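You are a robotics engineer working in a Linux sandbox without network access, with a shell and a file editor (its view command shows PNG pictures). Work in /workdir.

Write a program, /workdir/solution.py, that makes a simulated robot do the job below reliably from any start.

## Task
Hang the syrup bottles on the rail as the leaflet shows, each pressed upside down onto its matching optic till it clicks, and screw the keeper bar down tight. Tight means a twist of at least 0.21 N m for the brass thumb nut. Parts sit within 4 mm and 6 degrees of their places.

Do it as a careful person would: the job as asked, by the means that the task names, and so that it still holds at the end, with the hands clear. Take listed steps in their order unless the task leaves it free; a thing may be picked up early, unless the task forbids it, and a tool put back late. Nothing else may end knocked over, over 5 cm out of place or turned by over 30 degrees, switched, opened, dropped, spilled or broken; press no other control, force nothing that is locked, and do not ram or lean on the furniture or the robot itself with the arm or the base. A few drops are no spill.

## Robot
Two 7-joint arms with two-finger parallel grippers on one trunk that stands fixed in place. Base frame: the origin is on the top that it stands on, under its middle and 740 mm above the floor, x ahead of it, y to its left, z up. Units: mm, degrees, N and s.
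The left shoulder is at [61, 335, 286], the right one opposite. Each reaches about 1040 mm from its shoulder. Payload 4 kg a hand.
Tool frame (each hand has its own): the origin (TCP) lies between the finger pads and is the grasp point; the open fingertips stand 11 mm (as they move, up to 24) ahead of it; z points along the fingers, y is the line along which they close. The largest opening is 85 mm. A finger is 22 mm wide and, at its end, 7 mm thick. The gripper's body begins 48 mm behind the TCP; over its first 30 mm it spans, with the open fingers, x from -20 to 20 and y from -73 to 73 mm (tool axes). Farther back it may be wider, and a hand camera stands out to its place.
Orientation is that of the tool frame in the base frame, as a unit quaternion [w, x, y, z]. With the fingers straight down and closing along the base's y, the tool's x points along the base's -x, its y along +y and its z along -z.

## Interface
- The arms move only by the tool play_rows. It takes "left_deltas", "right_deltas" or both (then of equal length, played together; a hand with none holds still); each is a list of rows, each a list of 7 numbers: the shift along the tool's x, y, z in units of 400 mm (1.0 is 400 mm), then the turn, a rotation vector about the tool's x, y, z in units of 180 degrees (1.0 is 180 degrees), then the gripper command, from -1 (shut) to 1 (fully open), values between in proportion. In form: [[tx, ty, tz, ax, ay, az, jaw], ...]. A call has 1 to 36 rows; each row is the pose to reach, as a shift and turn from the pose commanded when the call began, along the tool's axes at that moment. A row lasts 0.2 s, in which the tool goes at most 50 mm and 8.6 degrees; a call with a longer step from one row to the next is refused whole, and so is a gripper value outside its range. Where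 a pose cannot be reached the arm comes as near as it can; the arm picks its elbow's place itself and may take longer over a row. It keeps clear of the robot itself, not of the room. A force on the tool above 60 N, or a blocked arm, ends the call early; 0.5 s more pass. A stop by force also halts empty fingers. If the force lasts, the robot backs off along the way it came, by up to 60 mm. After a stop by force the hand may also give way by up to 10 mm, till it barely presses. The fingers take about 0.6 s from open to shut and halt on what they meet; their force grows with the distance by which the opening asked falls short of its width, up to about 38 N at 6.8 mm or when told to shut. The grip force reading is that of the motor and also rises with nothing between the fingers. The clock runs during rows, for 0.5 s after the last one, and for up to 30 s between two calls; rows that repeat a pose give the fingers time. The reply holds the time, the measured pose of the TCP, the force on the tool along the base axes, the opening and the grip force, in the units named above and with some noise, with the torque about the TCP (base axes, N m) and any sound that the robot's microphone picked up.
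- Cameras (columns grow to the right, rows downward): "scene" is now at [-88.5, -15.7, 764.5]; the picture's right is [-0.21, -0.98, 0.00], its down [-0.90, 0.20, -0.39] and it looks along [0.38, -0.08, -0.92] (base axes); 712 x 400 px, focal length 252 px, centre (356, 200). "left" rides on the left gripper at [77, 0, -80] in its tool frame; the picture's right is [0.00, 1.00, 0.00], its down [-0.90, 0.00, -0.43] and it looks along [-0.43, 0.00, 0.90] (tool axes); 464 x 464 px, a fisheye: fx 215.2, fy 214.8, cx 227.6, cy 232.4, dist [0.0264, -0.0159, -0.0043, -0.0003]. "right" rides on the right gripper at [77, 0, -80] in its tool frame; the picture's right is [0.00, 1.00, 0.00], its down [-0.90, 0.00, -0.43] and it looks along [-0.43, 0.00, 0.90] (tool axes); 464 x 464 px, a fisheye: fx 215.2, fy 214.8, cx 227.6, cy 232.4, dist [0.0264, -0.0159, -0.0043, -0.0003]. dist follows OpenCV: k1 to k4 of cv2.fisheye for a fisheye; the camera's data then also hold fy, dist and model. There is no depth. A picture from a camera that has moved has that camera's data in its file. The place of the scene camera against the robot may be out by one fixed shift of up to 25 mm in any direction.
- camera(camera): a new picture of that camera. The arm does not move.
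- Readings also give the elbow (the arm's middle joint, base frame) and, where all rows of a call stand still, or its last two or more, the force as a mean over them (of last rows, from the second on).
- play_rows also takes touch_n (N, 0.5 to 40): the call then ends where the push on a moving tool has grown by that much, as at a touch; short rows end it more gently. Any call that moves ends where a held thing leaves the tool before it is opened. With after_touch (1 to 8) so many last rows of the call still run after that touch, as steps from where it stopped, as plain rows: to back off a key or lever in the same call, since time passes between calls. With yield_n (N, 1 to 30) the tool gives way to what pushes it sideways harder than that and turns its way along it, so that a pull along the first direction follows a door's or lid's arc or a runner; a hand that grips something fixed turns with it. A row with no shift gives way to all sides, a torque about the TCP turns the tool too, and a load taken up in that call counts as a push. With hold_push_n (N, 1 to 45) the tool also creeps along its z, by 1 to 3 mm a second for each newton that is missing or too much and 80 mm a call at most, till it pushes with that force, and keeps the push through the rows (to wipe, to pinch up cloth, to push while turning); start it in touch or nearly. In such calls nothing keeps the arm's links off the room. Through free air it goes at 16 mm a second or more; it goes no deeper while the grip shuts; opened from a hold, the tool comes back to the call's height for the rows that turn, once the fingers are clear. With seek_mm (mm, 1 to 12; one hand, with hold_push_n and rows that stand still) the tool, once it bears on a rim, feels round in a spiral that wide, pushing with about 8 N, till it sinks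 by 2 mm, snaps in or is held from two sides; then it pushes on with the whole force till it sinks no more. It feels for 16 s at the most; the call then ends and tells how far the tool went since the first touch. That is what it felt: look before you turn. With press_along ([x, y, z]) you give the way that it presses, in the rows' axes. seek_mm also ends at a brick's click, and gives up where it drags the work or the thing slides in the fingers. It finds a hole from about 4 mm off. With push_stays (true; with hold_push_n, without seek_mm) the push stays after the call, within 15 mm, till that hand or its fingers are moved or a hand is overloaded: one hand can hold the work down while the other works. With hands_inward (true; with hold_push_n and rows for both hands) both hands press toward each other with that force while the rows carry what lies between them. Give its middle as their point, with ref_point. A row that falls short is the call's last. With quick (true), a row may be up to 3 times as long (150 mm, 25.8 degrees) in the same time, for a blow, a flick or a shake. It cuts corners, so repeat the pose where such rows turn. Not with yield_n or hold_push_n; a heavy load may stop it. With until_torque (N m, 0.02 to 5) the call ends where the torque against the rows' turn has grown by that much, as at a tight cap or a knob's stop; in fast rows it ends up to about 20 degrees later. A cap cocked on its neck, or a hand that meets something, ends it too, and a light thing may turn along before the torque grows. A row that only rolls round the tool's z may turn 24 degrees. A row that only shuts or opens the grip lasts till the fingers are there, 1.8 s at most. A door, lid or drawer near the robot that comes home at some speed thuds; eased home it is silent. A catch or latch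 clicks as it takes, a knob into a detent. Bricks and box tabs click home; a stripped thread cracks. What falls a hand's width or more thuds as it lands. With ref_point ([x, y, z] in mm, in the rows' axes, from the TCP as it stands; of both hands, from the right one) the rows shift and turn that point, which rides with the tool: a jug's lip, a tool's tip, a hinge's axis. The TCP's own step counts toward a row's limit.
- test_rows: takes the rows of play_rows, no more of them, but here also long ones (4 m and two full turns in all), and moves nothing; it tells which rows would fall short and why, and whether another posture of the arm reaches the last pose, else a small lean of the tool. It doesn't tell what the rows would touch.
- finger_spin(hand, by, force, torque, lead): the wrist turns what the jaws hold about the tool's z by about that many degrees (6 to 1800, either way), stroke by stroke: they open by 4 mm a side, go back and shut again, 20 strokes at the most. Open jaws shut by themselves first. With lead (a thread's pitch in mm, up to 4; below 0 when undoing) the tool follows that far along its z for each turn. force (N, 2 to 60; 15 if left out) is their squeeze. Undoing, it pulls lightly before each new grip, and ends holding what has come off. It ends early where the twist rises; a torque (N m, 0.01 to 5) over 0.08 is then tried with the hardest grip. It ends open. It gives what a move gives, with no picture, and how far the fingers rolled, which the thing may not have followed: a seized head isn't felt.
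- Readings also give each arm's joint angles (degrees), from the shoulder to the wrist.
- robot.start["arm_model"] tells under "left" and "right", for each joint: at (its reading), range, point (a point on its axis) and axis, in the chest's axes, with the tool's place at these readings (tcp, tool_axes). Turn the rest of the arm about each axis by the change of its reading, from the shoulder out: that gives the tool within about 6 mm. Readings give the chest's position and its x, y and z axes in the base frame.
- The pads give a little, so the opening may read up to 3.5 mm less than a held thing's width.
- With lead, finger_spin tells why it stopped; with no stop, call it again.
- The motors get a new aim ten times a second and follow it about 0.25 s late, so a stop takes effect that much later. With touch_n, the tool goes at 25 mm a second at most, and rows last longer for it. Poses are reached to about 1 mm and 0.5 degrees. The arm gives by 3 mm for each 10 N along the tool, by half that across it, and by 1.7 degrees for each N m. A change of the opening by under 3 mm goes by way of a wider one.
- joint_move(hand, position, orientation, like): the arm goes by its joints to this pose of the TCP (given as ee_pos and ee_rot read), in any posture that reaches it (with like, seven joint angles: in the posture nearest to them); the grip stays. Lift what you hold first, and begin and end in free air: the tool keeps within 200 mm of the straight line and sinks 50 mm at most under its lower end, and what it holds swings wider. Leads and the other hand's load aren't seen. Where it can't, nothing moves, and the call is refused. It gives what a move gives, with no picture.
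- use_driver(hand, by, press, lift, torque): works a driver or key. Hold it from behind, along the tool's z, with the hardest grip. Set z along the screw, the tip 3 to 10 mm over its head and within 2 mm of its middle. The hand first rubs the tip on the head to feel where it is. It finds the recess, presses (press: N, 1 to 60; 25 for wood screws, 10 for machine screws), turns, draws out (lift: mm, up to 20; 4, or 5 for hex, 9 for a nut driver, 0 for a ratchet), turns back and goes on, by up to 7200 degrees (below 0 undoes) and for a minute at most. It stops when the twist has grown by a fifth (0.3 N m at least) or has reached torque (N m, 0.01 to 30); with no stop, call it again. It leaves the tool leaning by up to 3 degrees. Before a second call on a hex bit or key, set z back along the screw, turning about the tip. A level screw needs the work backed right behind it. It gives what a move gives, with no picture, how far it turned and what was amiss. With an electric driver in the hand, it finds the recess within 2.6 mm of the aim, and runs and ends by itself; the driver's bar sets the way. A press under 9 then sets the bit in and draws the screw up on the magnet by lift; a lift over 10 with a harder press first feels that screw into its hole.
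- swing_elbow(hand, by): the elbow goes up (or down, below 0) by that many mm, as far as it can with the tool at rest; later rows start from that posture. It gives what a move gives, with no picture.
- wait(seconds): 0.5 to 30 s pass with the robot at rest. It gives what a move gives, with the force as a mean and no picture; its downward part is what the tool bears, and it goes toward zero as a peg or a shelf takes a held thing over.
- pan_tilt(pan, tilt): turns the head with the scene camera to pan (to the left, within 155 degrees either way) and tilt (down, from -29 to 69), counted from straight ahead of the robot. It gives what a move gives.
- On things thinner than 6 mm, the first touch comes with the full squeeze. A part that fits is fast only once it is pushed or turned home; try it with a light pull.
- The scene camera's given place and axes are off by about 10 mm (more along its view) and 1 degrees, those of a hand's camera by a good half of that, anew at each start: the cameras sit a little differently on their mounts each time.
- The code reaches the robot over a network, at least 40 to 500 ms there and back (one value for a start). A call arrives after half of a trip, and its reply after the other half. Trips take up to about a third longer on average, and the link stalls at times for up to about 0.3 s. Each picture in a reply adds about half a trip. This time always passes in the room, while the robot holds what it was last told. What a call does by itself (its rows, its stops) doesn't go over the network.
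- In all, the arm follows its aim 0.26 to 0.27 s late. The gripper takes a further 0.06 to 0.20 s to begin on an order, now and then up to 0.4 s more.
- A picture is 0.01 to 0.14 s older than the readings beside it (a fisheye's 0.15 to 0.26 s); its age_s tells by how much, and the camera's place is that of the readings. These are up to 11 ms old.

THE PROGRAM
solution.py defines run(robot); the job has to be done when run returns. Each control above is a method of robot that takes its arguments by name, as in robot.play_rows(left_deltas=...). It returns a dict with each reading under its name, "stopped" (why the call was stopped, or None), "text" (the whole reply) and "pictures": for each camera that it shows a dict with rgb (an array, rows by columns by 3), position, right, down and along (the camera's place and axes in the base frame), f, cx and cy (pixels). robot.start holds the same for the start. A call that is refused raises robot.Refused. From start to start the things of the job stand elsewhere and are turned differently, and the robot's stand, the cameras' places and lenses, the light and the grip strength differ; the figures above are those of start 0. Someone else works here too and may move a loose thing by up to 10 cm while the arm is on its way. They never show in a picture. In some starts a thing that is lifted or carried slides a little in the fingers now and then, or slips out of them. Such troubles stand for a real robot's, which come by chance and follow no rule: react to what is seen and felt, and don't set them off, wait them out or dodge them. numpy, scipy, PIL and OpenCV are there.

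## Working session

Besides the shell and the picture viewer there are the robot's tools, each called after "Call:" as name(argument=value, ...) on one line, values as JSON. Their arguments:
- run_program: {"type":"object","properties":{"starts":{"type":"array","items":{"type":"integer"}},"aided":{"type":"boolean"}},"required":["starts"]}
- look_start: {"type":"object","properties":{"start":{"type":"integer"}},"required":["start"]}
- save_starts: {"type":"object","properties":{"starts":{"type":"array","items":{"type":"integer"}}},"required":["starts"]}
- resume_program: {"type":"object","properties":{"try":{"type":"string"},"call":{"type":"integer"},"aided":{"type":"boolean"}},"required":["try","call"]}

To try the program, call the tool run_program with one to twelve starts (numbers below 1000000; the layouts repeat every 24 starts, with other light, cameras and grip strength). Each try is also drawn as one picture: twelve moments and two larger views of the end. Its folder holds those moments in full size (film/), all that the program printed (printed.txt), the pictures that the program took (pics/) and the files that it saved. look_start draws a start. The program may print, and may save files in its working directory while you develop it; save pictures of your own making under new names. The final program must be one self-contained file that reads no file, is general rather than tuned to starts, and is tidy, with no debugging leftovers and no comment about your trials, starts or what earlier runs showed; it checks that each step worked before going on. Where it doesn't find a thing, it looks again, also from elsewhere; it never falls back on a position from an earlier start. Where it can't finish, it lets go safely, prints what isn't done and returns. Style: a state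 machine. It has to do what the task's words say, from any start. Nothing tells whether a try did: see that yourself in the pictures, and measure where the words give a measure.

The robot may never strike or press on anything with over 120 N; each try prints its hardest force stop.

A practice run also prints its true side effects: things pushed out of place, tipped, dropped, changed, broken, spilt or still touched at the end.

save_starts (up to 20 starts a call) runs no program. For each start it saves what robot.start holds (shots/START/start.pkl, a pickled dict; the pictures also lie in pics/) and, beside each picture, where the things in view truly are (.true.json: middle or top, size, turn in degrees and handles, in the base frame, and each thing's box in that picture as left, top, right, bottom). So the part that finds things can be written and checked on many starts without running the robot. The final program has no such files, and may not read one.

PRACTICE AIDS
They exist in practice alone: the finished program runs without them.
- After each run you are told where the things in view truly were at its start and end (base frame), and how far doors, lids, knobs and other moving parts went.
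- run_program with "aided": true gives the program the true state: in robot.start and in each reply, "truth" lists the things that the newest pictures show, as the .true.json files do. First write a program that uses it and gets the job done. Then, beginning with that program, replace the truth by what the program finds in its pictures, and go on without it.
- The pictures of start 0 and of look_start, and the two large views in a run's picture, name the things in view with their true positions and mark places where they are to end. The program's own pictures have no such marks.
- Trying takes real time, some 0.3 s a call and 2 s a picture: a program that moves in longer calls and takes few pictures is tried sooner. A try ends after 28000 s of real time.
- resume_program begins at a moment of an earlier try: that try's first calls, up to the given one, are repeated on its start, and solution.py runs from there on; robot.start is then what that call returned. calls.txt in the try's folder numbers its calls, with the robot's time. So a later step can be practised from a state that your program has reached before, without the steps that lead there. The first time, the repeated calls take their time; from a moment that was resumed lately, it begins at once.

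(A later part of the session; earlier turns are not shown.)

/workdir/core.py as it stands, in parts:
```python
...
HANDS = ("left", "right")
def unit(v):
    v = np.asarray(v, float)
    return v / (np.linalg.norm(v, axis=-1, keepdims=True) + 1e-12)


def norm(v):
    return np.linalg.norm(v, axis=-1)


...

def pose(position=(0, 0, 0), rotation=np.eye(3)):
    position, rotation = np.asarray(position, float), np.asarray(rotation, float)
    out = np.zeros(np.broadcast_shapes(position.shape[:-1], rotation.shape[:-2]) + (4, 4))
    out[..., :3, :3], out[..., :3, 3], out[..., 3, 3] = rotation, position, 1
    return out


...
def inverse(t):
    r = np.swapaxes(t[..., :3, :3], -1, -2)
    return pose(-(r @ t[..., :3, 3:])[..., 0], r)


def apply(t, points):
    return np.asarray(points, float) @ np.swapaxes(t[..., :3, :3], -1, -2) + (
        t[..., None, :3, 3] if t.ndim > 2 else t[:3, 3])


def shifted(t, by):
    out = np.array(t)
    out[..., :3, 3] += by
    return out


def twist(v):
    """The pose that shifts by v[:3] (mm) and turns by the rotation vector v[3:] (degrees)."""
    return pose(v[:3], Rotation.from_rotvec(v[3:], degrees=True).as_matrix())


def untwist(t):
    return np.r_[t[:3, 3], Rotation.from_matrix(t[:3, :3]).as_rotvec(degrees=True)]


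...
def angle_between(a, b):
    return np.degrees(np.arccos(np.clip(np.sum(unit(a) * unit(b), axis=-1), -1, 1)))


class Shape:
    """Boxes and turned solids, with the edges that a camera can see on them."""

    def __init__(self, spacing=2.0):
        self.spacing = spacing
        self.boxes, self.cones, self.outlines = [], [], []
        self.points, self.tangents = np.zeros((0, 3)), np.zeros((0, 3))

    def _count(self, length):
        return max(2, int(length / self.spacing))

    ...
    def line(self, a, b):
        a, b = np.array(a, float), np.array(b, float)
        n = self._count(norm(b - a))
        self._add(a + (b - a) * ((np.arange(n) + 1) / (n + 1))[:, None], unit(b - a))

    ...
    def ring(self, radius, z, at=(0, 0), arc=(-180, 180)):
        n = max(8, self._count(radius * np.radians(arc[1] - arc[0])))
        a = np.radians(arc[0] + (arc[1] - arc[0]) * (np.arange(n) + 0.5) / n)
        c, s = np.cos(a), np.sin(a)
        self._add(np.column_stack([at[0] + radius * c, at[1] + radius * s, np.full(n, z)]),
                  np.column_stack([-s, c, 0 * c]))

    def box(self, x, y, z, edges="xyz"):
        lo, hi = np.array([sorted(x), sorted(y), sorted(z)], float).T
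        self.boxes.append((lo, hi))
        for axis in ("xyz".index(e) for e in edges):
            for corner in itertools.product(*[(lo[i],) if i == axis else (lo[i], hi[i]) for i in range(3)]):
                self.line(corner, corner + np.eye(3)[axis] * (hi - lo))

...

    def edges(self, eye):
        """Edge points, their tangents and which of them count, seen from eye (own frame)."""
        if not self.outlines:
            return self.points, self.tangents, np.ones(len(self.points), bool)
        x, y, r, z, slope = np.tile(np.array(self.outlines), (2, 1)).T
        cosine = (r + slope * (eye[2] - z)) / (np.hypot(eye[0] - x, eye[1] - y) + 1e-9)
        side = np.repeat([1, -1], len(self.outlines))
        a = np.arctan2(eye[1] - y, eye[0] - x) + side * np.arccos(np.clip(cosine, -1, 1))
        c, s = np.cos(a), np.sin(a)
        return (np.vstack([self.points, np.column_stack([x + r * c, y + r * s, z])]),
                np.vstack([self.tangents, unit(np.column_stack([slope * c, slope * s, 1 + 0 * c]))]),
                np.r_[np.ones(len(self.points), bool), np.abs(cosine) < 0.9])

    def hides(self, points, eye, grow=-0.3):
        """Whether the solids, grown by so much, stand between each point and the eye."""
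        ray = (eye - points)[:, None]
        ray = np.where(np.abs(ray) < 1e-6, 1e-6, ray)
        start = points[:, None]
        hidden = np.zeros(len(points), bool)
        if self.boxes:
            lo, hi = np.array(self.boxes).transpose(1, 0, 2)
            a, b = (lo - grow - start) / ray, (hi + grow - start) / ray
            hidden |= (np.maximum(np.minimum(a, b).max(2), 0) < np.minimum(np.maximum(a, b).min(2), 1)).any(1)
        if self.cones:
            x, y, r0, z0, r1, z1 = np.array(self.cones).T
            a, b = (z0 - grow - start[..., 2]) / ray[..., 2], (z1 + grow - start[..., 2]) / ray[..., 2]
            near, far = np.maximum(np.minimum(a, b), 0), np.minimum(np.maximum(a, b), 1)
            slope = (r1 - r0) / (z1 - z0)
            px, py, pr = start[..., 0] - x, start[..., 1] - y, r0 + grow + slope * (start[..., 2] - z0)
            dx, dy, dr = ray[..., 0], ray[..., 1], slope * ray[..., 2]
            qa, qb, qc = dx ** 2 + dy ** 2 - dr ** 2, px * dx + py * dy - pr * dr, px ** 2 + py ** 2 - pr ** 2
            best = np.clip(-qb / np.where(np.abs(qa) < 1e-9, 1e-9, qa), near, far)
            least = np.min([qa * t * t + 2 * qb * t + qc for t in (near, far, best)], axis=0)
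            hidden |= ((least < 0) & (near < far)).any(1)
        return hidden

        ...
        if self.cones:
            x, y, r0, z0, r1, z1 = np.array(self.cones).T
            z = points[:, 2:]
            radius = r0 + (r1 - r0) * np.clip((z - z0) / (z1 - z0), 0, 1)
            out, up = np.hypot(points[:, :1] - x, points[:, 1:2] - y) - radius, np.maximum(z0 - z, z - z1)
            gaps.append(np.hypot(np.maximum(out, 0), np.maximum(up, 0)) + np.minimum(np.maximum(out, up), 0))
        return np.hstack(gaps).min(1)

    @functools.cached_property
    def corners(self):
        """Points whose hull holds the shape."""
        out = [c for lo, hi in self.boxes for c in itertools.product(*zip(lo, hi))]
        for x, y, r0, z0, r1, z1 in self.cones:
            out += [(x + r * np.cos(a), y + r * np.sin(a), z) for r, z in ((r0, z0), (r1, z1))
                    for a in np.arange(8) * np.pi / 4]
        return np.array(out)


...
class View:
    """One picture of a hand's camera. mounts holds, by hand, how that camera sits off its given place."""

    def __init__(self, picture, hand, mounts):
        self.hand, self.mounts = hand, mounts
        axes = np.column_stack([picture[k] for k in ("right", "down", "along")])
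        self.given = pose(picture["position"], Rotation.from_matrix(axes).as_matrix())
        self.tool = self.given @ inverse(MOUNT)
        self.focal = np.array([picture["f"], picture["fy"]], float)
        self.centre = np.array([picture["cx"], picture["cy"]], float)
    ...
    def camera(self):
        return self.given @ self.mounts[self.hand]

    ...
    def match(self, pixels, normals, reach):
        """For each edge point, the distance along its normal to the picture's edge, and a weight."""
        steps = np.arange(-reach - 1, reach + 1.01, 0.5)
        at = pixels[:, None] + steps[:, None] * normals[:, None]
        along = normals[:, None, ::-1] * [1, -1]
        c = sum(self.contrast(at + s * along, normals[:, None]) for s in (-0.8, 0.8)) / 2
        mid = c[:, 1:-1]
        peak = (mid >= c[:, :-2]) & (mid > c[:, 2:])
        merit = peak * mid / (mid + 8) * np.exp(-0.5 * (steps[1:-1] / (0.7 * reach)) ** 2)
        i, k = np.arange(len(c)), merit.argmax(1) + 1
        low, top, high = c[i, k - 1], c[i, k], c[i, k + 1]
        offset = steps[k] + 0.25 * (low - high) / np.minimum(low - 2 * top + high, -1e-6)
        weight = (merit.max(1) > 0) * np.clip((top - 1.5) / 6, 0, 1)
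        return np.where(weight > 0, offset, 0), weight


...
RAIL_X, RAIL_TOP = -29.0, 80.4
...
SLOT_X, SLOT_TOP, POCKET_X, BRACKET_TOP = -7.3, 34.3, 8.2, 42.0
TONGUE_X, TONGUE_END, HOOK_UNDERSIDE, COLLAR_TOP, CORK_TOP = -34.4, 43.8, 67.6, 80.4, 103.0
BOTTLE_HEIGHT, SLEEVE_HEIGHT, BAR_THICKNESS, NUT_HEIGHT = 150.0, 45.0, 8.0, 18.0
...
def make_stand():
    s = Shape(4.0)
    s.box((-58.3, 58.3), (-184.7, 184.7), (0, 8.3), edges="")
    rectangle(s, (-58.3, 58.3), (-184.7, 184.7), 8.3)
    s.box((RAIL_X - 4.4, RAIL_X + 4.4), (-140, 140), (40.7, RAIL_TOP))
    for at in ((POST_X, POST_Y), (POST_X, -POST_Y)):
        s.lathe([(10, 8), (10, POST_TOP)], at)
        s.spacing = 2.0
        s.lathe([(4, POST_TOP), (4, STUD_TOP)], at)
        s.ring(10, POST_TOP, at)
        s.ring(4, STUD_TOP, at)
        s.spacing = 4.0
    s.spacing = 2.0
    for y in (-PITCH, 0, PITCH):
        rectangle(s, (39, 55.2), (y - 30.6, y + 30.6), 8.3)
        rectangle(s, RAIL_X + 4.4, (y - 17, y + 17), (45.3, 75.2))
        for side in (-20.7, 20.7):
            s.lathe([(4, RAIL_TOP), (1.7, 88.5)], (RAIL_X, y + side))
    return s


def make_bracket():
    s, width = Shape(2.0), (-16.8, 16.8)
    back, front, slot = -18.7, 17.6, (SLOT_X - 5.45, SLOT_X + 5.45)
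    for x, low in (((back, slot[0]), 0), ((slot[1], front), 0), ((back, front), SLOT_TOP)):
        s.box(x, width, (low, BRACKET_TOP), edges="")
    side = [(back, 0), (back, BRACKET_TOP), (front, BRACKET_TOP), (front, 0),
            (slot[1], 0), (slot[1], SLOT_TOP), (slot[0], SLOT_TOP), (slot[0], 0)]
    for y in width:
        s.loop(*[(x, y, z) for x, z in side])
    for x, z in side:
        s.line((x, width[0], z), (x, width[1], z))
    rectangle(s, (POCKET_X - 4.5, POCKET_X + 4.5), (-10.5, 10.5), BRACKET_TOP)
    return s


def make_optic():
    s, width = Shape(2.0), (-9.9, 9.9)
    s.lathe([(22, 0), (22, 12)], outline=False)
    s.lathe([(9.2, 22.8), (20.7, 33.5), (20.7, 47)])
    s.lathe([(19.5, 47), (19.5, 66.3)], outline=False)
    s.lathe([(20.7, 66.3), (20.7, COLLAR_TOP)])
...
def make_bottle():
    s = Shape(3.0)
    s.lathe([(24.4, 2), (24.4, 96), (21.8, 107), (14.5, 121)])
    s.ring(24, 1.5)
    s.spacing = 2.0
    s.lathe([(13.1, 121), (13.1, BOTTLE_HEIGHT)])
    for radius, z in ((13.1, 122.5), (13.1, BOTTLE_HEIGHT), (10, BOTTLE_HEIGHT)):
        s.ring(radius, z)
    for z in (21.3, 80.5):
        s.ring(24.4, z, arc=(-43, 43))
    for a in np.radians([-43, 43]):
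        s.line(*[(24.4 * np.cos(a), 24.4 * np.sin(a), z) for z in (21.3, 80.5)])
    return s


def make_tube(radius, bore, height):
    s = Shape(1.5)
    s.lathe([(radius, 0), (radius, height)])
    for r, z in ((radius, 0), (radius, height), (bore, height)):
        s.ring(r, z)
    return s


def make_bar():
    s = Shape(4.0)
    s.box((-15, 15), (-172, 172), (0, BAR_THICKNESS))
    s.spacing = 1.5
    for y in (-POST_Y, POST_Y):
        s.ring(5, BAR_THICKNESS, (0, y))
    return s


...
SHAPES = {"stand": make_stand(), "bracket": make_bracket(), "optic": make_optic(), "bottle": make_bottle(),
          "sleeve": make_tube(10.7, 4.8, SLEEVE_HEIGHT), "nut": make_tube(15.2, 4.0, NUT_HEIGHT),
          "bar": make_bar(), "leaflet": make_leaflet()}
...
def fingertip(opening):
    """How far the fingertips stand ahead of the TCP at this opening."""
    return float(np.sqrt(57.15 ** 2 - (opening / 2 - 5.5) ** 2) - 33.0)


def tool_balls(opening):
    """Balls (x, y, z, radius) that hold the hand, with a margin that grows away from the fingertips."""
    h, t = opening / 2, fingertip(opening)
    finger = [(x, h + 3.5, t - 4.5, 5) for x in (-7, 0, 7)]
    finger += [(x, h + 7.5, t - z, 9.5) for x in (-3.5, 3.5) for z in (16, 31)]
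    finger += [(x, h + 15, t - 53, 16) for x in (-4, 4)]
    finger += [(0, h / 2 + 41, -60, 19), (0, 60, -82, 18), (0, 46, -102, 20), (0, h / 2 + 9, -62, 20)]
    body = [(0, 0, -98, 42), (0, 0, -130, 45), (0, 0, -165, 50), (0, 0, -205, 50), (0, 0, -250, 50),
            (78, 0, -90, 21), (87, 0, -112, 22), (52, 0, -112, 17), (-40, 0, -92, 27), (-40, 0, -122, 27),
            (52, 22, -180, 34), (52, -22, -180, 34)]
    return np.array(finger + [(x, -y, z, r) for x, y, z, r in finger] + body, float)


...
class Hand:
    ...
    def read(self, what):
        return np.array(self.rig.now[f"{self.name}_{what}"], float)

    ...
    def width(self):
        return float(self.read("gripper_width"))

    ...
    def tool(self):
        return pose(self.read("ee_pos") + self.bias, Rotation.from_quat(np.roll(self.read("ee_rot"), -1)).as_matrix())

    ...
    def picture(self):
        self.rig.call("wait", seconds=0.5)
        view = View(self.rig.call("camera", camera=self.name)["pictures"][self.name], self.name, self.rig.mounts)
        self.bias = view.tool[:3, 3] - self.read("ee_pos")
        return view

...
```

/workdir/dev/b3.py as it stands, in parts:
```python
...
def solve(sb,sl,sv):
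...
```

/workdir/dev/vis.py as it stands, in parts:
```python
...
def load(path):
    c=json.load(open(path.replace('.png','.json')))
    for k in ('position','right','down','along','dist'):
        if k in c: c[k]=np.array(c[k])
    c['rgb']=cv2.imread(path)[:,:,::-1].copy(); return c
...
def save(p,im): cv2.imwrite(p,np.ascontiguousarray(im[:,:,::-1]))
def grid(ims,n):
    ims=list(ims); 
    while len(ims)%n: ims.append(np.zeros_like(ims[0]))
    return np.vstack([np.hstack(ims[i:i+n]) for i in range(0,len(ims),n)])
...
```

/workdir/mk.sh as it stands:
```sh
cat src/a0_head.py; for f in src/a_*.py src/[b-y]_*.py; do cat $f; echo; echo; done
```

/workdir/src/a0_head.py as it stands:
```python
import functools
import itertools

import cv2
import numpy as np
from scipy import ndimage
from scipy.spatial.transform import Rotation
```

View /workdir/v/a.png

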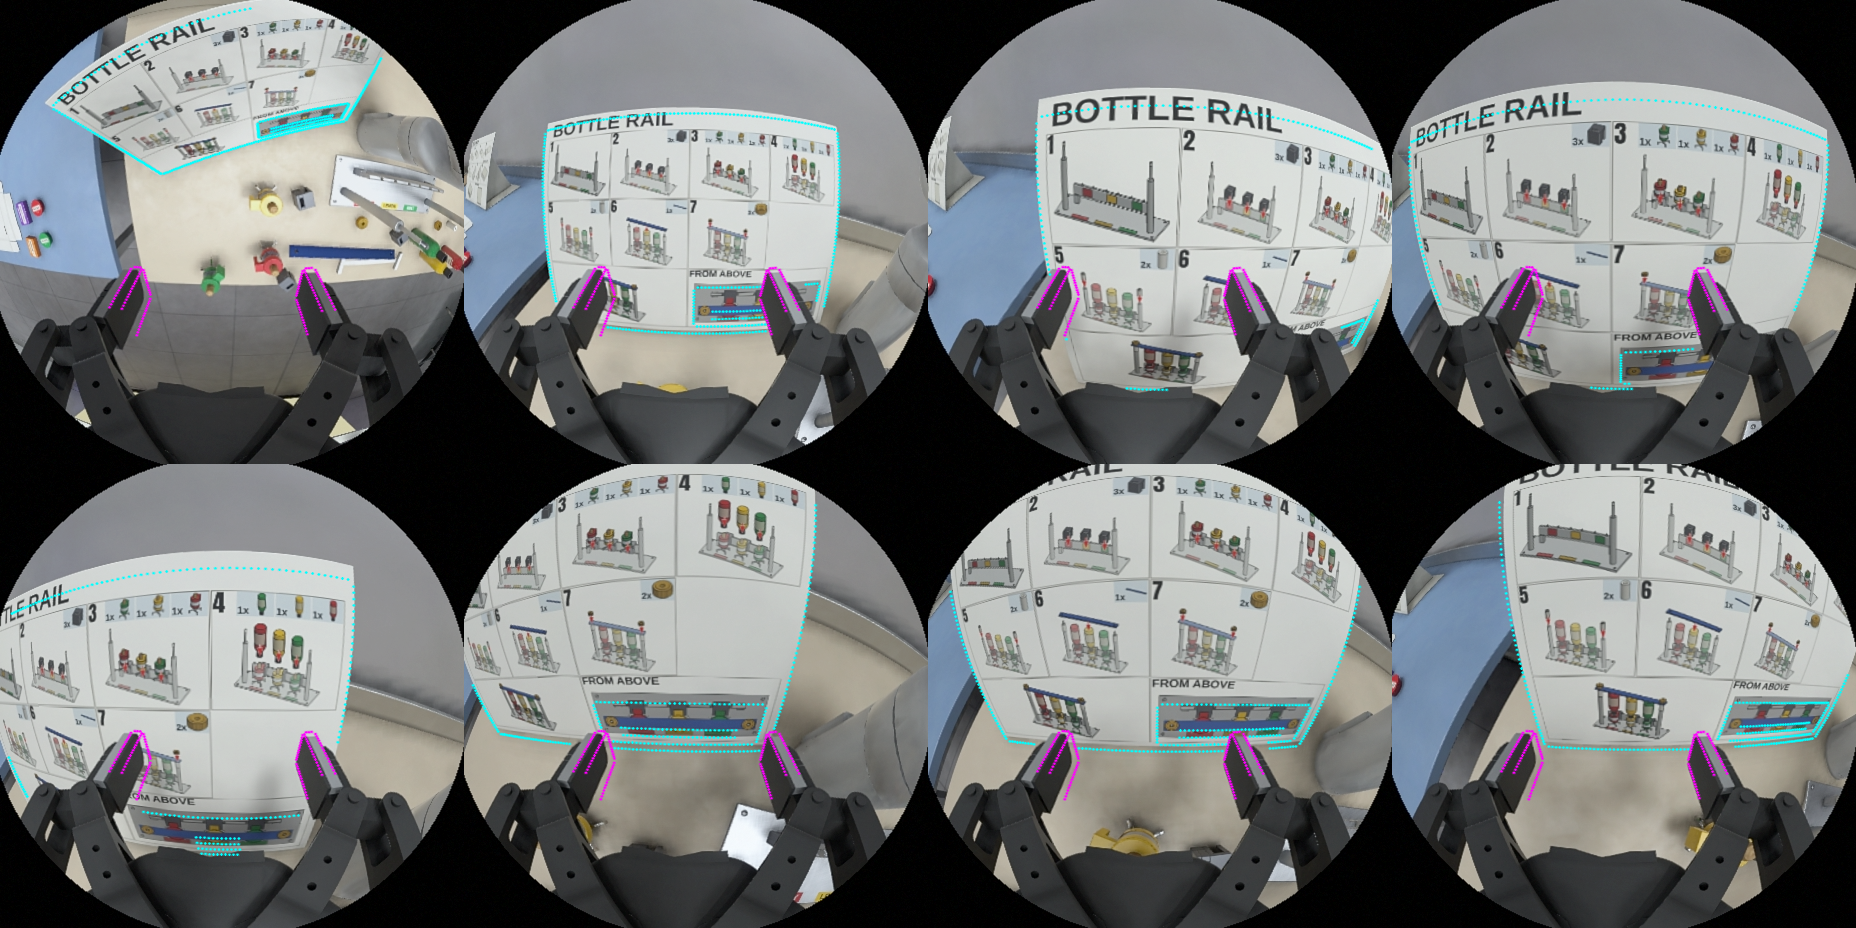

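```bash
cd /workdir; export OMP_NUM_THREADS=1; cat > src/c_view.py <<'EOF'
MOUNT = pose((77.0, 0.0, -80.0), np.array([[0, -0.9024, -0.4308], [1, 0, 0], [0, -0.4308, 0.9024]]))
COLOURS = ("green", "yellow", "red")


class Thing:
    """A shape at a pose: in the base frame, or in the tool frame of the hand that holds it."""

    def __init__(self, kind, shape, at, colour=None, hand=None):
        self.kind, self.shape, self.at, self.colour, self.hand = kind, shape, at, colour, hand

    def __str__(self):
        return f"{self.colour} {self.kind}" if self.colour else self.kind

    def moved(self, at):
        return Thing(self.kind, self.shape, at, self.colour, self.hand)

    @property
    def middle(self):
        return apply(self.at, self.shape.middle)

    @property
    def pivot(self):
        """The frame in which its pose is corrected."""
        return np.eye(4) if self.hand else pose(self.middle)


class Camera:
    """What is learnt of a hand's camera: how it sits off its given place, and the table's hue in it."""

    def __init__(self, hand):
        self.hand, self.mount, self.table_hue = hand, np.eye(4), -0.28


def sample(image, pixels, how=cv2.INTER_LINEAR):
    flat = np.asarray(pixels, np.float32).reshape(-1, 2)
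    rows = np.zeros((len(flat) // 1024 + 1, 1024, 2), np.float32)
    rows.reshape(-1, 2)[:len(flat)] = flat
    out = cv2.remap(image, rows, None, how)
    return out.reshape(-1, *image.shape[2:])[:len(flat)].reshape(*pixels.shape[:-1], *image.shape[2:])


def ramp(value, zero, one):
    return np.clip((value - zero) / (one - zero), 0, 1)


class View:
    """One picture of a hand's camera."""

    def __init__(self, picture, camera, screens):
        self.camera, self.hand, self.screens = camera, camera.hand, screens
        axes = np.column_stack([picture[k] for k in ("right", "down", "along")])
        self.given = pose(picture["position"], Rotation.from_matrix(axes).as_matrix())
        self.tool = self.given @ inverse(MOUNT)
        self.focal = np.array([picture["f"], picture["fy"]], float)
        self.centre = np.array([picture["cx"], picture["cy"]], float)
        self.dist = np.array(picture["dist"], float)
        self.rgb = np.asarray(picture["rgb"], np.float32)
        self._slopes = {}

    @property
    def eye(self):
        return self.given @ self.camera.mount

    def lens(self, p):
        r = np.hypot(p[..., 0], p[..., 1]) + 1e-9
        t = np.minimum(np.arctan2(r, p[..., 2]), 1.4)
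        bent = t * np.polyval([*self.dist[::-1], 1.0], t * t)
        return self.centre + self.focal * p[..., :2] * (bent / r)[..., None]

    def project(self, points):
        return self.lens(apply(inverse(self.eye), points))

    def scale(self, point):
        """Pixels to the millimetre at this point."""
        return self.focal[0] / norm(point - self.eye[:3, 3])

    def inside(self, pixels, border=8):
        size = np.array(self.rgb.shape[1::-1])
        return (norm(pixels - self.centre) < 240 - border) & ((pixels > border) & (pixels < size - border)).all(-1)

    def place_of(self, thing):
        return self.tool @ thing.at if thing.hand else thing.at

    def in_sight(self, points, things, own=None):
        """Which of these points (base frame) the picture shows."""
        eye, seen = self.eye[:3, 3], self.inside(self.project(points))
        if not seen.any():
            return seen
        rays = unit(points[seen] - eye)
        mean = unit(rays.mean(0))
        spread, depth = angle_between(rays, mean).max(), norm(points[seen] - eye).max()
        for thing in [*things, *self.screens] + [own] * (own is not None):
            if thing.hand in (None, self.hand) and seen.any():
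                back = inverse(self.place_of(thing))
                toward, radius = apply(self.place_of(thing), thing.shape.middle) - eye, thing.shape.radius
                if norm(toward) > radius and (norm(toward) > depth + radius or angle_between(toward, mean)
                                              > spread + np.degrees(np.arcsin(radius / norm(toward)))):
                    continue
                seen[seen] = ~thing.shape.hides(apply(back, points[seen]), apply(back, eye), -0.3 if thing is own else 0.8)
        return seen

    def edges(self, thing, others, most=400):
        """The thing's edge points in sight (base frame), their pixels and the edges' normals there."""
        at = self.place_of(thing)
        points, tangents = thing.shape.edges(apply(inverse(at), self.eye[:3, 3]))
        every = len(points) // (2 * most) + 1
        points, tangents = apply(at, points[::every]), tangents[::every] @ at[:3, :3].T
        pixels = self.project(points)
        step = self.project(points + 0.2 * tangents) - pixels
        seen = self.in_sight(points, others, thing) & (norm(step) > 0.05 * self.scale(points))
        return points[seen], pixels[seen], unit(step[seen][:, ::-1] * [1, -1])

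    def slopes(self, pixels, normals, blur=0.7):
        """How fast the colour changes across and along edges with these normals at these pixels."""
        if blur not in self._slopes:
            soft = cv2.GaussianBlur(128 * (self.rgb / 128) ** 1.5 / 1.5, (0, 0), blur)
            level = (cv2.GaussianBlur(self.rgb.mean(2), (0, 0), 6)[..., None] + 10) / 128
            self._slopes[blur] = [cv2.Scharr(soft, -1, *d) / 32 / level for d in ((1, 0), (0, 1))]
        gx, gy = (sample(g, pixels, cv2.INTER_CUBIC if blur < 1 else cv2.INTER_LINEAR) for g in self._slopes[blur])
        nx, ny = np.float32(normals[..., :1]), np.float32(normals[..., 1:])
        return norm(gx * nx + gy * ny), norm(gy * nx - gx * ny)

    def match(self, pixels, normals, reach):
        """For each edge point, the distance along its normal to the picture's edge, and a weight."""
        steps = np.arange(-reach - 1, reach + 1.01, 0.5)
        at = pixels[:, None] + steps[:, None] * normals[:, None]
        along = normals[:, None, ::-1] * [1, -1]
        c = sum(self.slopes(at + s * along, normals[:, None])[0] for s in (-0.8, 0.8)) / 2
        mid = c[:, 1:-1]
        peak = (mid >= c[:, :-2]) & (mid > c[:, 2:])
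        merit = peak * mid / (mid + 8) * np.exp(-0.5 * (steps[1:-1] / (0.7 * reach)) ** 2)
        i, k = np.arange(len(c)), merit.argmax(1) + 1
        low, top, high = c[i, k - 1], c[i, k], c[i, k + 1]
        offset = steps[k] + 0.25 * (low - high) / np.minimum(low - 2 * top + high, -1e-6)
        weight = (merit.max(1) > 0) * np.clip((top - 1.5) / 6, 0, 1)
        return np.where(weight > 0, offset, 0), weight

    @functools.cached_property
    def hues(self):
        """The logarithms of red and of blue over green."""
        red, green, blue = cv2.GaussianBlur(self.rgb + 8, (0, 0), 0.7).transpose(2, 0, 1)
        return np.log(red / green), np.log(blue / green)

    @functools.cached_property
    def tones(self):
        """For each named tone, how far each pixel has it."""
        r, b = self.hues
        light = self.rgb.mean(2) / (cv2.medianBlur(np.uint8(self.rgb.mean(2)), 41) + 4.0)
        tones = {"green": ramp(r, -0.06, -0.25) * ramp(b, 0.02, -0.1),
                 "yellow": ramp(b, -0.33, -0.55) * ramp(r, -0.2, -0.05) * ramp(r, 0.6, 0.45),
                 "red": ramp(r, 0.25, 0.45) * ramp(b / np.maximum(r, 0.1), -0.9, -0.5),
                 "blue": ramp(b, 0.08, 0.2) * ramp(r, -0.15, -0.35),
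                 "dark": ramp(light, 0.8, 0.55)}
        tones["vivid"] = np.max([tones[colour] for colour in COLOURS], axis=0)
        tones["plain"] = 1 - np.maximum(tones["vivid"], tones["blue"])
        tones["grey"] = tones["plain"] * ramp(b - r - self.camera.table_hue, 0.05, 0.15)
        tones["white"] = tones["grey"] * ramp(light, 0.9, 1.08)
        tones["brass"] = np.maximum(tones["yellow"], ramp(light, 1.05, 1.18))
        return {name: np.float32(tone) for name, tone in tones.items()}

    def support(self, thing, others, moves, blur):
        """Evidence for the thing after each move: sums and counts, of its edges and of its patches."""
        at = self.place_of(thing)
        moves = (moves @ self.tool[:3, :3].T if thing.hand else moves)[:, None]
        weight = min(self.scale(apply(at, thing.shape.middle)), 1.0) ** 2
        sums, counts = np.zeros((2, len(moves))), np.zeros((2, 1))
        points, _, normals = self.edges(thing, others, most=400 if len(moves) == 1 else 120)
        across, along = self.slopes(self.project(points + moves), normals, blur)
        edge = np.maximum(across - along, 0)
        sums[0], counts[0] = (edge / (edge + 4 / blur)).sum(1), len(points)
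        if len(thing.shape.patches):
            points, tones = apply(at, thing.shape.patches), np.array(thing.shape.tones)
            seen = self.in_sight(points, others, thing)
            for tone in set(tones[seen]):
                pixels = self.project(points[seen & (tones == tone)] + moves)
                sums[1] += sample(self.tones[thing.colour if tone == "own" else tone], pixels).sum(1)
            counts[1] = seen.sum()
        return weight * sums, weight * counts
EOF
cat > src/h_fit.py <<'EOF'
STILL = np.zeros((1, 3))
ON_TABLE = (10, 10, 0.05, 0.02, 0.02, 10)
IN_FINGERS = (4, 0.4, 4, 1, 5, 1)
LOOSELY = (3, 3, 3, 3, 3, 3)


def lattice(*spans):
    """Shifts on a grid; each span is (half width, step)."""
    axes = [np.arange(-int(half / step), int(half / step) + 1) * step for half, step in spans]
    return np.stack(np.meshgrid(*axes, *[[0.0]] * (3 - len(spans))), -1).reshape(-1, 3)


def without(things, *left_out):
    return [thing for thing in things if all(thing is not other for other in left_out)]


def merit(thing, views, others, moves=STILL, blur=0.7):
    """How well the views bear the thing out after each move, from 0 to 1."""
    sums, counts = map(sum, zip(*[view.support(thing, others, moves, blur) for view in views]))
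    edges, patches = sums / (counts + [[4], [1]])
    return 0.6 * edges + 0.4 * patches if len(thing.shape.patches) else edges


def search(thing, views, others, seeds, moves, blur=1.2):
    """The best pose, with its merit, among the seeds and their moves."""
    merits = np.array([merit(thing.moved(seed), views, others, moves, blur) for seed in seeds])
    i, j = np.unravel_index(merits.argmax(), merits.shape)
    return shifted(seeds[i], moves[j]), merits[i, j]


def edge_terms(view, thing, others, reach):
    """Edge misses in pixels, their weights, and how a twist of the thing or of the camera changes them."""
    points, pixels, normals = view.edges(thing, others)
    if not len(points):
        return np.zeros(0), np.zeros(0), np.zeros((0, 6)), np.zeros((0, 6))
    miss, weight = view.match(pixels, normals, reach)
    p = apply(inverse(view.eye), points)
    slope = np.column_stack([np.sum((view.lens(p + 0.01 * e) - pixels) * normals, 1) / 0.01 for e in np.eye(3)])
    pivot = view.tool if thing.hand else thing.pivot
    own = slope @ view.eye[:3, :3].T @ pivot[:3, :3]
    return (miss, weight / (1 + (miss / (0.25 * reach)) ** 2),
            np.hstack([own, np.radians(np.cross(apply(inverse(pivot), points), own))]),
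            -np.hstack([slope, np.radians(np.cross(p, slope))]))


def fit(free, views, others, reaches=(3, 3, 2, 2, 1.5, 1.5), cameras=()):
    """Draw the things onto the pictures' edges, and the cameras' mounts with them where these are named.

    free maps each thing to how far its pose may be off, along and about the axes of its pivot.
    """
    things = list(free)
    spread = np.concatenate([*free.values(), *[(5, 5, 8, 0.7, 0.7, 0.7)] * len(cameras)])
    gone = np.concatenate([np.zeros(6 * len(things)), *[untwist(camera.mount) for camera in cameras]])
    for reach in reaches:
        h, g = np.diag(spread ** -2.0), -gone / spread ** 2
        for (i, thing), view in itertools.product(enumerate(things), views):
            if thing.hand in (None, view.hand):
                miss, weight, by_thing, by_camera = edge_terms(view, thing, without([*others, *things], thing), reach)
                j = np.zeros((len(miss), len(spread) // 6, 6))
                j[:, i] = by_thing
                if view.camera in cameras:
                    j[:, len(things) + cameras.index(view.camera)] = by_camera
                j = j.reshape(len(miss), len(spread))
                h, g = h + j.T @ (j * weight[:, None]), g + j.T @ (weight * miss)
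        change = np.linalg.solve(h, g)
        gone += change
        for item, step in zip([*things, *cameras], change.reshape(-1, 6)):
            if isinstance(item, Camera):
                item.mount = item.mount @ twist(step)
            else:
                item.at = item.pivot @ twist(step) @ inverse(item.pivot) @ item.at
EOF
python - <<'EOF'
s=open('src/b_shape.py').read()
s=s.replace('''        self.points, self.tangents = np.zeros((0, 3)), np.zeros((0, 3))

    def _count''','''        self.points, self.tangents = np.zeros((0, 3)), np.zeros((0, 3))
        self.patches, self.tones = [], []

    def _count''')
s=s.replace('"""Boxes and turned solids, with the edges that a camera can see on them."""','"""Boxes and turned solids, with the edges and the patches of colour that a camera can see on them."""')
a=s.index('    def edges(self, eye):'); b=s.index('    def hides(')
s=s[:a]+'''    def paint(self, tone, xs, ys, zs):
        for point in itertools.product(xs, ys, zs):
            self.patches.append(point)
            self.tones.append(tone)

    def paint_round(self, tone, radius, zs, angles=range(0, 360, 30)):
        for a in np.radians(angles):
            self.paint(tone, [radius * np.cos(a)], [radius * np.sin(a)], zs)

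    def edges(self, eye):
        """Edge points and their tangents, with the outlines as seen from eye (own frame)."""
        if not self.outlines:
            return self.points, self.tangents
        x, y, r, z, slope = np.tile(np.array(self.outlines), (2, 1)).T
        cosine = (r + slope * (eye[2] - z)) / (np.hypot(eye[0] - x, eye[1] - y) + 1e-9)
        side = np.repeat([1, -1], len(self.outlines))
        a = np.arctan2(eye[1] - y, eye[0] - x) + side * np.arccos(np.clip(cosine, -1, 1))
        c, s, shown = np.cos(a), np.sin(a), np.abs(cosine) < 0.9
        return (np.vstack([self.points, np.column_stack([x + r * c, y + r * s, z])[shown]]),
                np.vstack([self.tangents, unit(np.column_stack([slope * c, slope * s, 1 + 0 * c]))[shown]]))

'''+s[b:]
s+='''
    @functools.cached_property
    def middle(self):
        return (self.corners.min(0) + self.corners.max(0)) / 2

    @functools.cached_property
    def radius(self):
        return norm(self.corners - self.middle).max() + 2
'''
open('src/b_shape.py','w').write(s)
s=open('src/d_parts.py').read()
s=s.replace('''        for side in (-20.7, 20.7):''','''        s.paint("vivid", [42, 52], [y - 27, y + 27], [8.3])
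        s.paint("vivid", [RAIL_X + 4.4], [y - 10, y + 10], [52, 68])
        s.paint("plain", [28, 47], [y - 44, y + 44], [8.3])
        for side in (-20.7, 20.7):''')
s=s.replace('''(-10.5, 10.5), BRACKET_TOP)
''','''(-10.5, 10.5), BRACKET_TOP)
    s.paint("dark", [POCKET_X - 1, POCKET_X + 1], [-6, 0, 6], [BRACKET_TOP])
    s.paint("grey", [-13, -5], [-11, 0, 11], [BRACKET_TOP])
    s.paint("grey", [back, front], [-9, 9], [12, 30])
    s.paint("grey", [7], width, [12, 30])
''')
s=s.replace('''        s.line((x, width[0], z), (x, width[1], z))
    return s


def make_bottle''','''        s.line((x, width[0], z), (x, width[1], z))
    s.paint_round("own", 16, [COLLAR_TOP], range(0, 360, 45))
    s.paint_round("own", 20.7, [40, 73], range(0, 360, 45))
    s.paint("own", [-35, -30, -25], [-6, 6], [top])
    s.paint("own", [back], [-5, 5], [52, 68])
    s.paint("own", [TONGUE_X], width, [52, 68])
    return s


def make_bottle''')
s=s.replace('''for z in (21.3, 80.5)])
    return s''','''for z in (21.3, 80.5)])
    s.paint_round("own", 24.4, [10, 88])
    s.paint_round("own", 19.2, [112])
    s.paint_round("own", 24.4, [35, 65], range(60, 301, 30))
    s.paint_round("plain", 24.4, [28, 43, 58, 73], range(-32, 33, 16))
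    s.paint_round("dark", 13.1, [130, 142], range(0, 360, 45))
    return s''')
s=s.replace('''def make_tube(radius, bore, height):''','''def make_tube(radius, bore, height, tone):''')
s=s.replace('''        s.ring(r, z)
    return s''','''        s.ring(r, z)
    s.paint_round(tone, (radius + bore) / 2, [height], range(0, 360, 45))
    s.paint("dark", [-0.5, 0.5], [0], [height])
    return s''')
s=s.replace('''        s.ring(5, BAR_THICKNESS, (0, y))
''','''        s.ring(5, BAR_THICKNESS, (0, y))
    s.paint("blue", [-9, 9], [-167, *range(-135, 136, 30), 167], [BAR_THICKNESS])
''')
s=s.replace('make_tube(10.7, 4.8, SLEEVE_HEIGHT)','make_tube(10.7, 4.8, SLEEVE_HEIGHT, "white")').replace('make_tube(15.2, 4.0, NUT_HEIGHT)','make_tube(15.2, 4.0, NUT_HEIGHT, "brass")')
open('src/d_parts.py','w').write(s)
s=open('src/e_arm.py').read()
s=s.replace('''def tool_balls(''','''def gripper(hand, opening):
    """The finger pads, and the rest of the gripper as far as it stands in its camera's way."""
    h, t, pads, rest = opening / 2, fingertip(opening), Shape(), Shape()
    for side in (1, -1):
        pads.box((-11, 11), (side * h, side * (h + 6.4)), (t - 38, t))
        rest.box((-10, 10), (side * (h + 6.9), side * (h + 16)), (t - 50, t - 9), edges="")
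        rest.box((-19, 19), (side * (h - 6), side * (h + 30)), (t - 80, t - 39), edges="")
        rest.box((-20, 20), (side * 8, side * (h + 30)), (-90, t - 59), edges="")
    rest.box((-38, 38), (-45, 45), (-160, -68), edges="")
    return [Thing("gripper", shape, np.eye(4), hand=hand) for shape in (pads, rest)]


def tool_balls(''')
open('src/e_arm.py','w').write(s)
EOF
sh mk.sh > core.py
cat > dev/dv.py <<'EOF'
from core import *
import dev.vis as V, glob, json, time, pickle
np.set_printoptions(suppress=True,precision=2,linewidth=170)
def cams(): return {h:Camera(h) for h in HANDS}
def lv(p,C,w=85.3):
    h='left' if 'left' in p else 'right'
    return View(V.load(p),C[h],gripper(h,w))
def draw(v,things,s=2,crop=None,gam=.8,pads=True):
    im=(255*(v.rgb/255)**gam).astype(np.uint8); x0,y0,x1,y1=crop or (0,0,464,464)
    im=np.ascontiguousarray(V.up(im[y0:y1,x0:x1],s))
    for t in list(things)+v.screens[:pads]:
        if t.hand not in (None,v.hand) or not len(t.shape.points): continue
        sc=v.screens; v.screens=without(sc,t); _,px,_=v.edges(t,without(things,t),2000); v.screens=sc
        for p in (px-[x0,y0]+.5)*s-.5:
            cv2.circle(im,(int(round(p[0]*16)),int(round(p[1]*16))),int(4+4*min(s,2)),(0,255,255) if t.kind!='gripper' else (255,0,255),-1,cv2.LINE_AA,4)
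    return im
EOF
cat > dev/c3.py <<'EOF'
from dev.dv import *
ims=[]
for s in range(24):
  for h in HANDS:
    C=cams(); v=lv(f'shots/{s}/pics/000_{h}.png',C); pads,rest=v.screens; v.screens=[rest]; t=time.time()
    at,m=search(pads,[v],[],[np.eye(4)],lattice((12,1),(10,1),(12,1.5)),1.2)
    C[h].mount=pose(-at[:3,3]@MOUNT[:3,:3]); a=C[h].mount[:3,3].copy()
    fit({pads:[.01]*6},[v],[],cameras=[C[h]]); print(s,h,round(m,2),a,untwist(C[h].mount),merit(pads,[v],[]),round(time.time()-t,1))
    v.screens=[pads,rest]; ims.append(draw(v,[],1,(100,240,360,370)))
V.save('v/a.png',V.grid(ims,7))
EOF
python -m dev.c3
```

```text
0 left 0.74 [-4.    3.35 -0.06] [-4.47  3.91 -2.9  -0.17  0.11  0.36] [0.66] 1.0
0 right 0.75 [-1.    3.23 -6.77] [-0.78  3.84 -9.2  -0.22  0.03  0.15] [0.66] 0.2
1 left 0.76 [-3.   -6.33  8.61] [-2.73 -4.84  5.3   0.31 -0.29 -0.25] [0.66] 0.2
1 right 0.72 [ 1.   -2.19  2.28] [ 0.44 -1.64 -0.48  0.05  0.31  0.16] [0.59] 0.2
2 left 0.75 [ 2.   -3.88  8.12] [ 2.36 -3.    5.73 -0.02 -0.1  -0.  ] [0.69] 0.2
2 right 0.7 [-3.    2.7  12.92] [-3.41  2.84 10.95 -0.01  0.07  0.04] [0.64] 0.2
3 left 0.74 [ 2.   -4.77 -3.94] [ 1.85 -3.77 -5.36  0.04  0.02 -0.22] [0.65] 0.2
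3 right 0.72 [-6.   -5.94  5.48] [-5.72 -4.05  3.2   0.16 -0.01  0.14] [0.65] 0.2
4 left 0.7 [ 1.   -2.72 10.34] [ 0.8  -1.6   8.48  0.01  0.06  0.28] [0.65] 0.2
4 right 0.73 [ 3.    1.94 -4.06] [ 2.65  2.12 -5.93 -0.2   0.14 -0.07] [0.65] 0.2
5 left 0.75 [-3.    2.83  8.  ] [-3.06  3.43  5.6  -0.11 -0.11 -0.18] [0.67] 0.2
5 right 0.74 [-4.    0.26  1.78] [-3.67  1.22 -1.53  0.06 -0.11  0.03] [0.64] 0.2
6 left 0.73 [-1.    2.71  1.29] [-0.99  3.32 -0.69 -0.29  0.01  0.04] [0.65] 0.2
6 right 0.73 [-5.   -1.94  4.06] [-3.96 -0.95  1.49  0.08 -0.39 -0.06] [0.66] 0.1
7 left 0.76 [  0.    -3.99 -10.21] [ -0.17  -2.44 -12.91   0.13  -0.05   0.04] [0.67] 0.1
7 right 0.73 [ 0.   -5.04  5.91] [-0.13 -3.55  2.82  0.32  0.28  0.14] [0.63] 0.1
8 left 0.75 [ 4.   -8.38 -5.66] [ 3.15 -6.96 -7.88  0.14  0.09 -0.27] [0.66] 0.2
8 right 0.74 [ 2.    0.65 -1.35] [ 1.8   1.8  -3.82  0.07  0.28 -0.04] [0.69] 0.2
9 left 0.72 [ 3.   -4.38 -7.08] [ 2.8  -3.1  -9.91  0.09  0.24 -0.11] [0.65] 0.2
9 right 0.71 [5.   1.93 7.57] [ 4.62  2.8   5.61  0.02 -0.05 -0.66] [0.62] 0.2
10 left 0.73 [-1.    2.95 14.71] [-1.19  3.85 12.29 -0.1   0.2   0.09] [0.67] 0.2
10 right 0.75 [-6.   -6.71  0.12] [-5.9  -5.51 -2.11  0.09 -0.01  0.04] [0.67] 0.2
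11 left 0.74 [ 4.   -2.58  5.41] [ 3.91 -1.67  3.83 -0.08  0.16 -0.27] [0.66] 0.2
11 right 0.73 [-5.   -1.68  5.85] [-5.2  -1.23  5.2   0.2   0.45  0.64] [0.67] 0.2
12 left 0.76 [-2.   -1.17  9.41] [-1.89 -0.26  6.79  0.17 -0.02  0.25] [0.67] 0.2
12 right 0.74 [-4.   -1.17  9.41] [-4.13 -0.12  7.3  -0.    0.11 -0.  ] [0.66] 0.2
13 left 0.72 [ 0.   -7.1   3.26] [-0.12 -5.84  0.95  0.18 -0.14  0.05] [0.65] 0.2
13 right 0.53 [10.   -4.27 11.26] [ 8.85 -3.17  8.57  0.33  0.47 -1.01] [0.56] 0.2
14 left 0.74 [-5.   -0.13  4.92] [-4.9   0.89  2.59 -0.    0.13  0.16] [0.67] 0.2
14 right 0.75 [-5.    1.29 -2.71] [-4.11  2.53 -4.68  0.1  -0.32  0.25] [0.69] 0.2
15 left 0.73 [1.   1.93 7.57] [ 1.32  2.53  5.17 -0.12 -0.   -0.06] [0.66] 0.2
15 right 0.71 [ 1.    0.13 -4.92] [ 0.42  0.7  -7.32 -0.06  0.04 -0.22] [0.63] 0.2
16 left 0.76 [ 2.    0.39 -3.14] [ 1.95  0.67 -5.94 -0.18  0.13  0.12] [0.67] 0.2
16 right 0.76 [ 5.    1.94 -4.06] [ 3.98  2.84 -7.16 -0.07  0.43 -0.14] [0.67] 0.2
17 left 0.75 [-1.   -2.18 -9.35] [ -1.02  -0.82 -11.49  -0.02   0.06   0.06] [0.66] 0.2
17 right 0.74 [ 3.    2.58 -5.41] [ 3.07  4.22 -8.29 -0.02  0.05 -0.3 ] [0.67] 0.2
18 left 0.74 [-1.   -5.55  2.34] [-1.28 -4.61 -0.14 -0.06 -0.14 -0.31] [0.64] 0.2
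18 right 0.73 [-2.   -1.55  0.92] [-2.29 -0.75 -2.44  0.07  0.19  0.06] [0.63] 0.2
19 left 0.73 [ 3.   -2.84  3.63] [ 3.16 -1.9   2.98  0.05  0.27  0.36] [0.68] 0.2
19 right 0.71 [ 4.   -1.68  5.85] [ 4.11 -0.05  3.35  0.24  0.19  0.02] [0.63] 0.2
20 left 0.74 [-9.    2.18  9.35] [-8.52  2.37  7.72 -0.03 -0.03  0.48] [0.67] 0.2
20 right 0.75 [ 2.   -2.57 -6.21] [ 1.79 -1.5  -8.19 -0.    0.37  0.03] [0.68] 0.1
21 left 0.76 [ 1.    2.58 -5.41] [ 1.03  3.1  -7.78 -0.1  -0.15 -0.45] [0.66] 0.2
21 right 0.73 [2.   2.96 3.08] [ 2.14  3.47 -0.   -0.12  0.12  0.05] [0.62] 0.2
22 left 0.72 [ 4.   -2.19  2.28] [ 3.71 -1.4   0.94 -0.04  0.16  0.29] [0.65] 0.2
22 right 0.7 [6.   1.41 4.  ] [ 5.36  2.2   1.41 -0.16  0.19  0.01] [0.61] 0.2
23 left 0.67 [-1.   -2.46 12.12] [-1.22 -2.17 11.73  0.23 -0.05 -0.57] [0.64] 0.1
23 right 0.74 [ 3.   -3.23  6.77] [ 2.47 -2.41  5.13  0.09  0.05 -0.32] [0.66] 0.3
```

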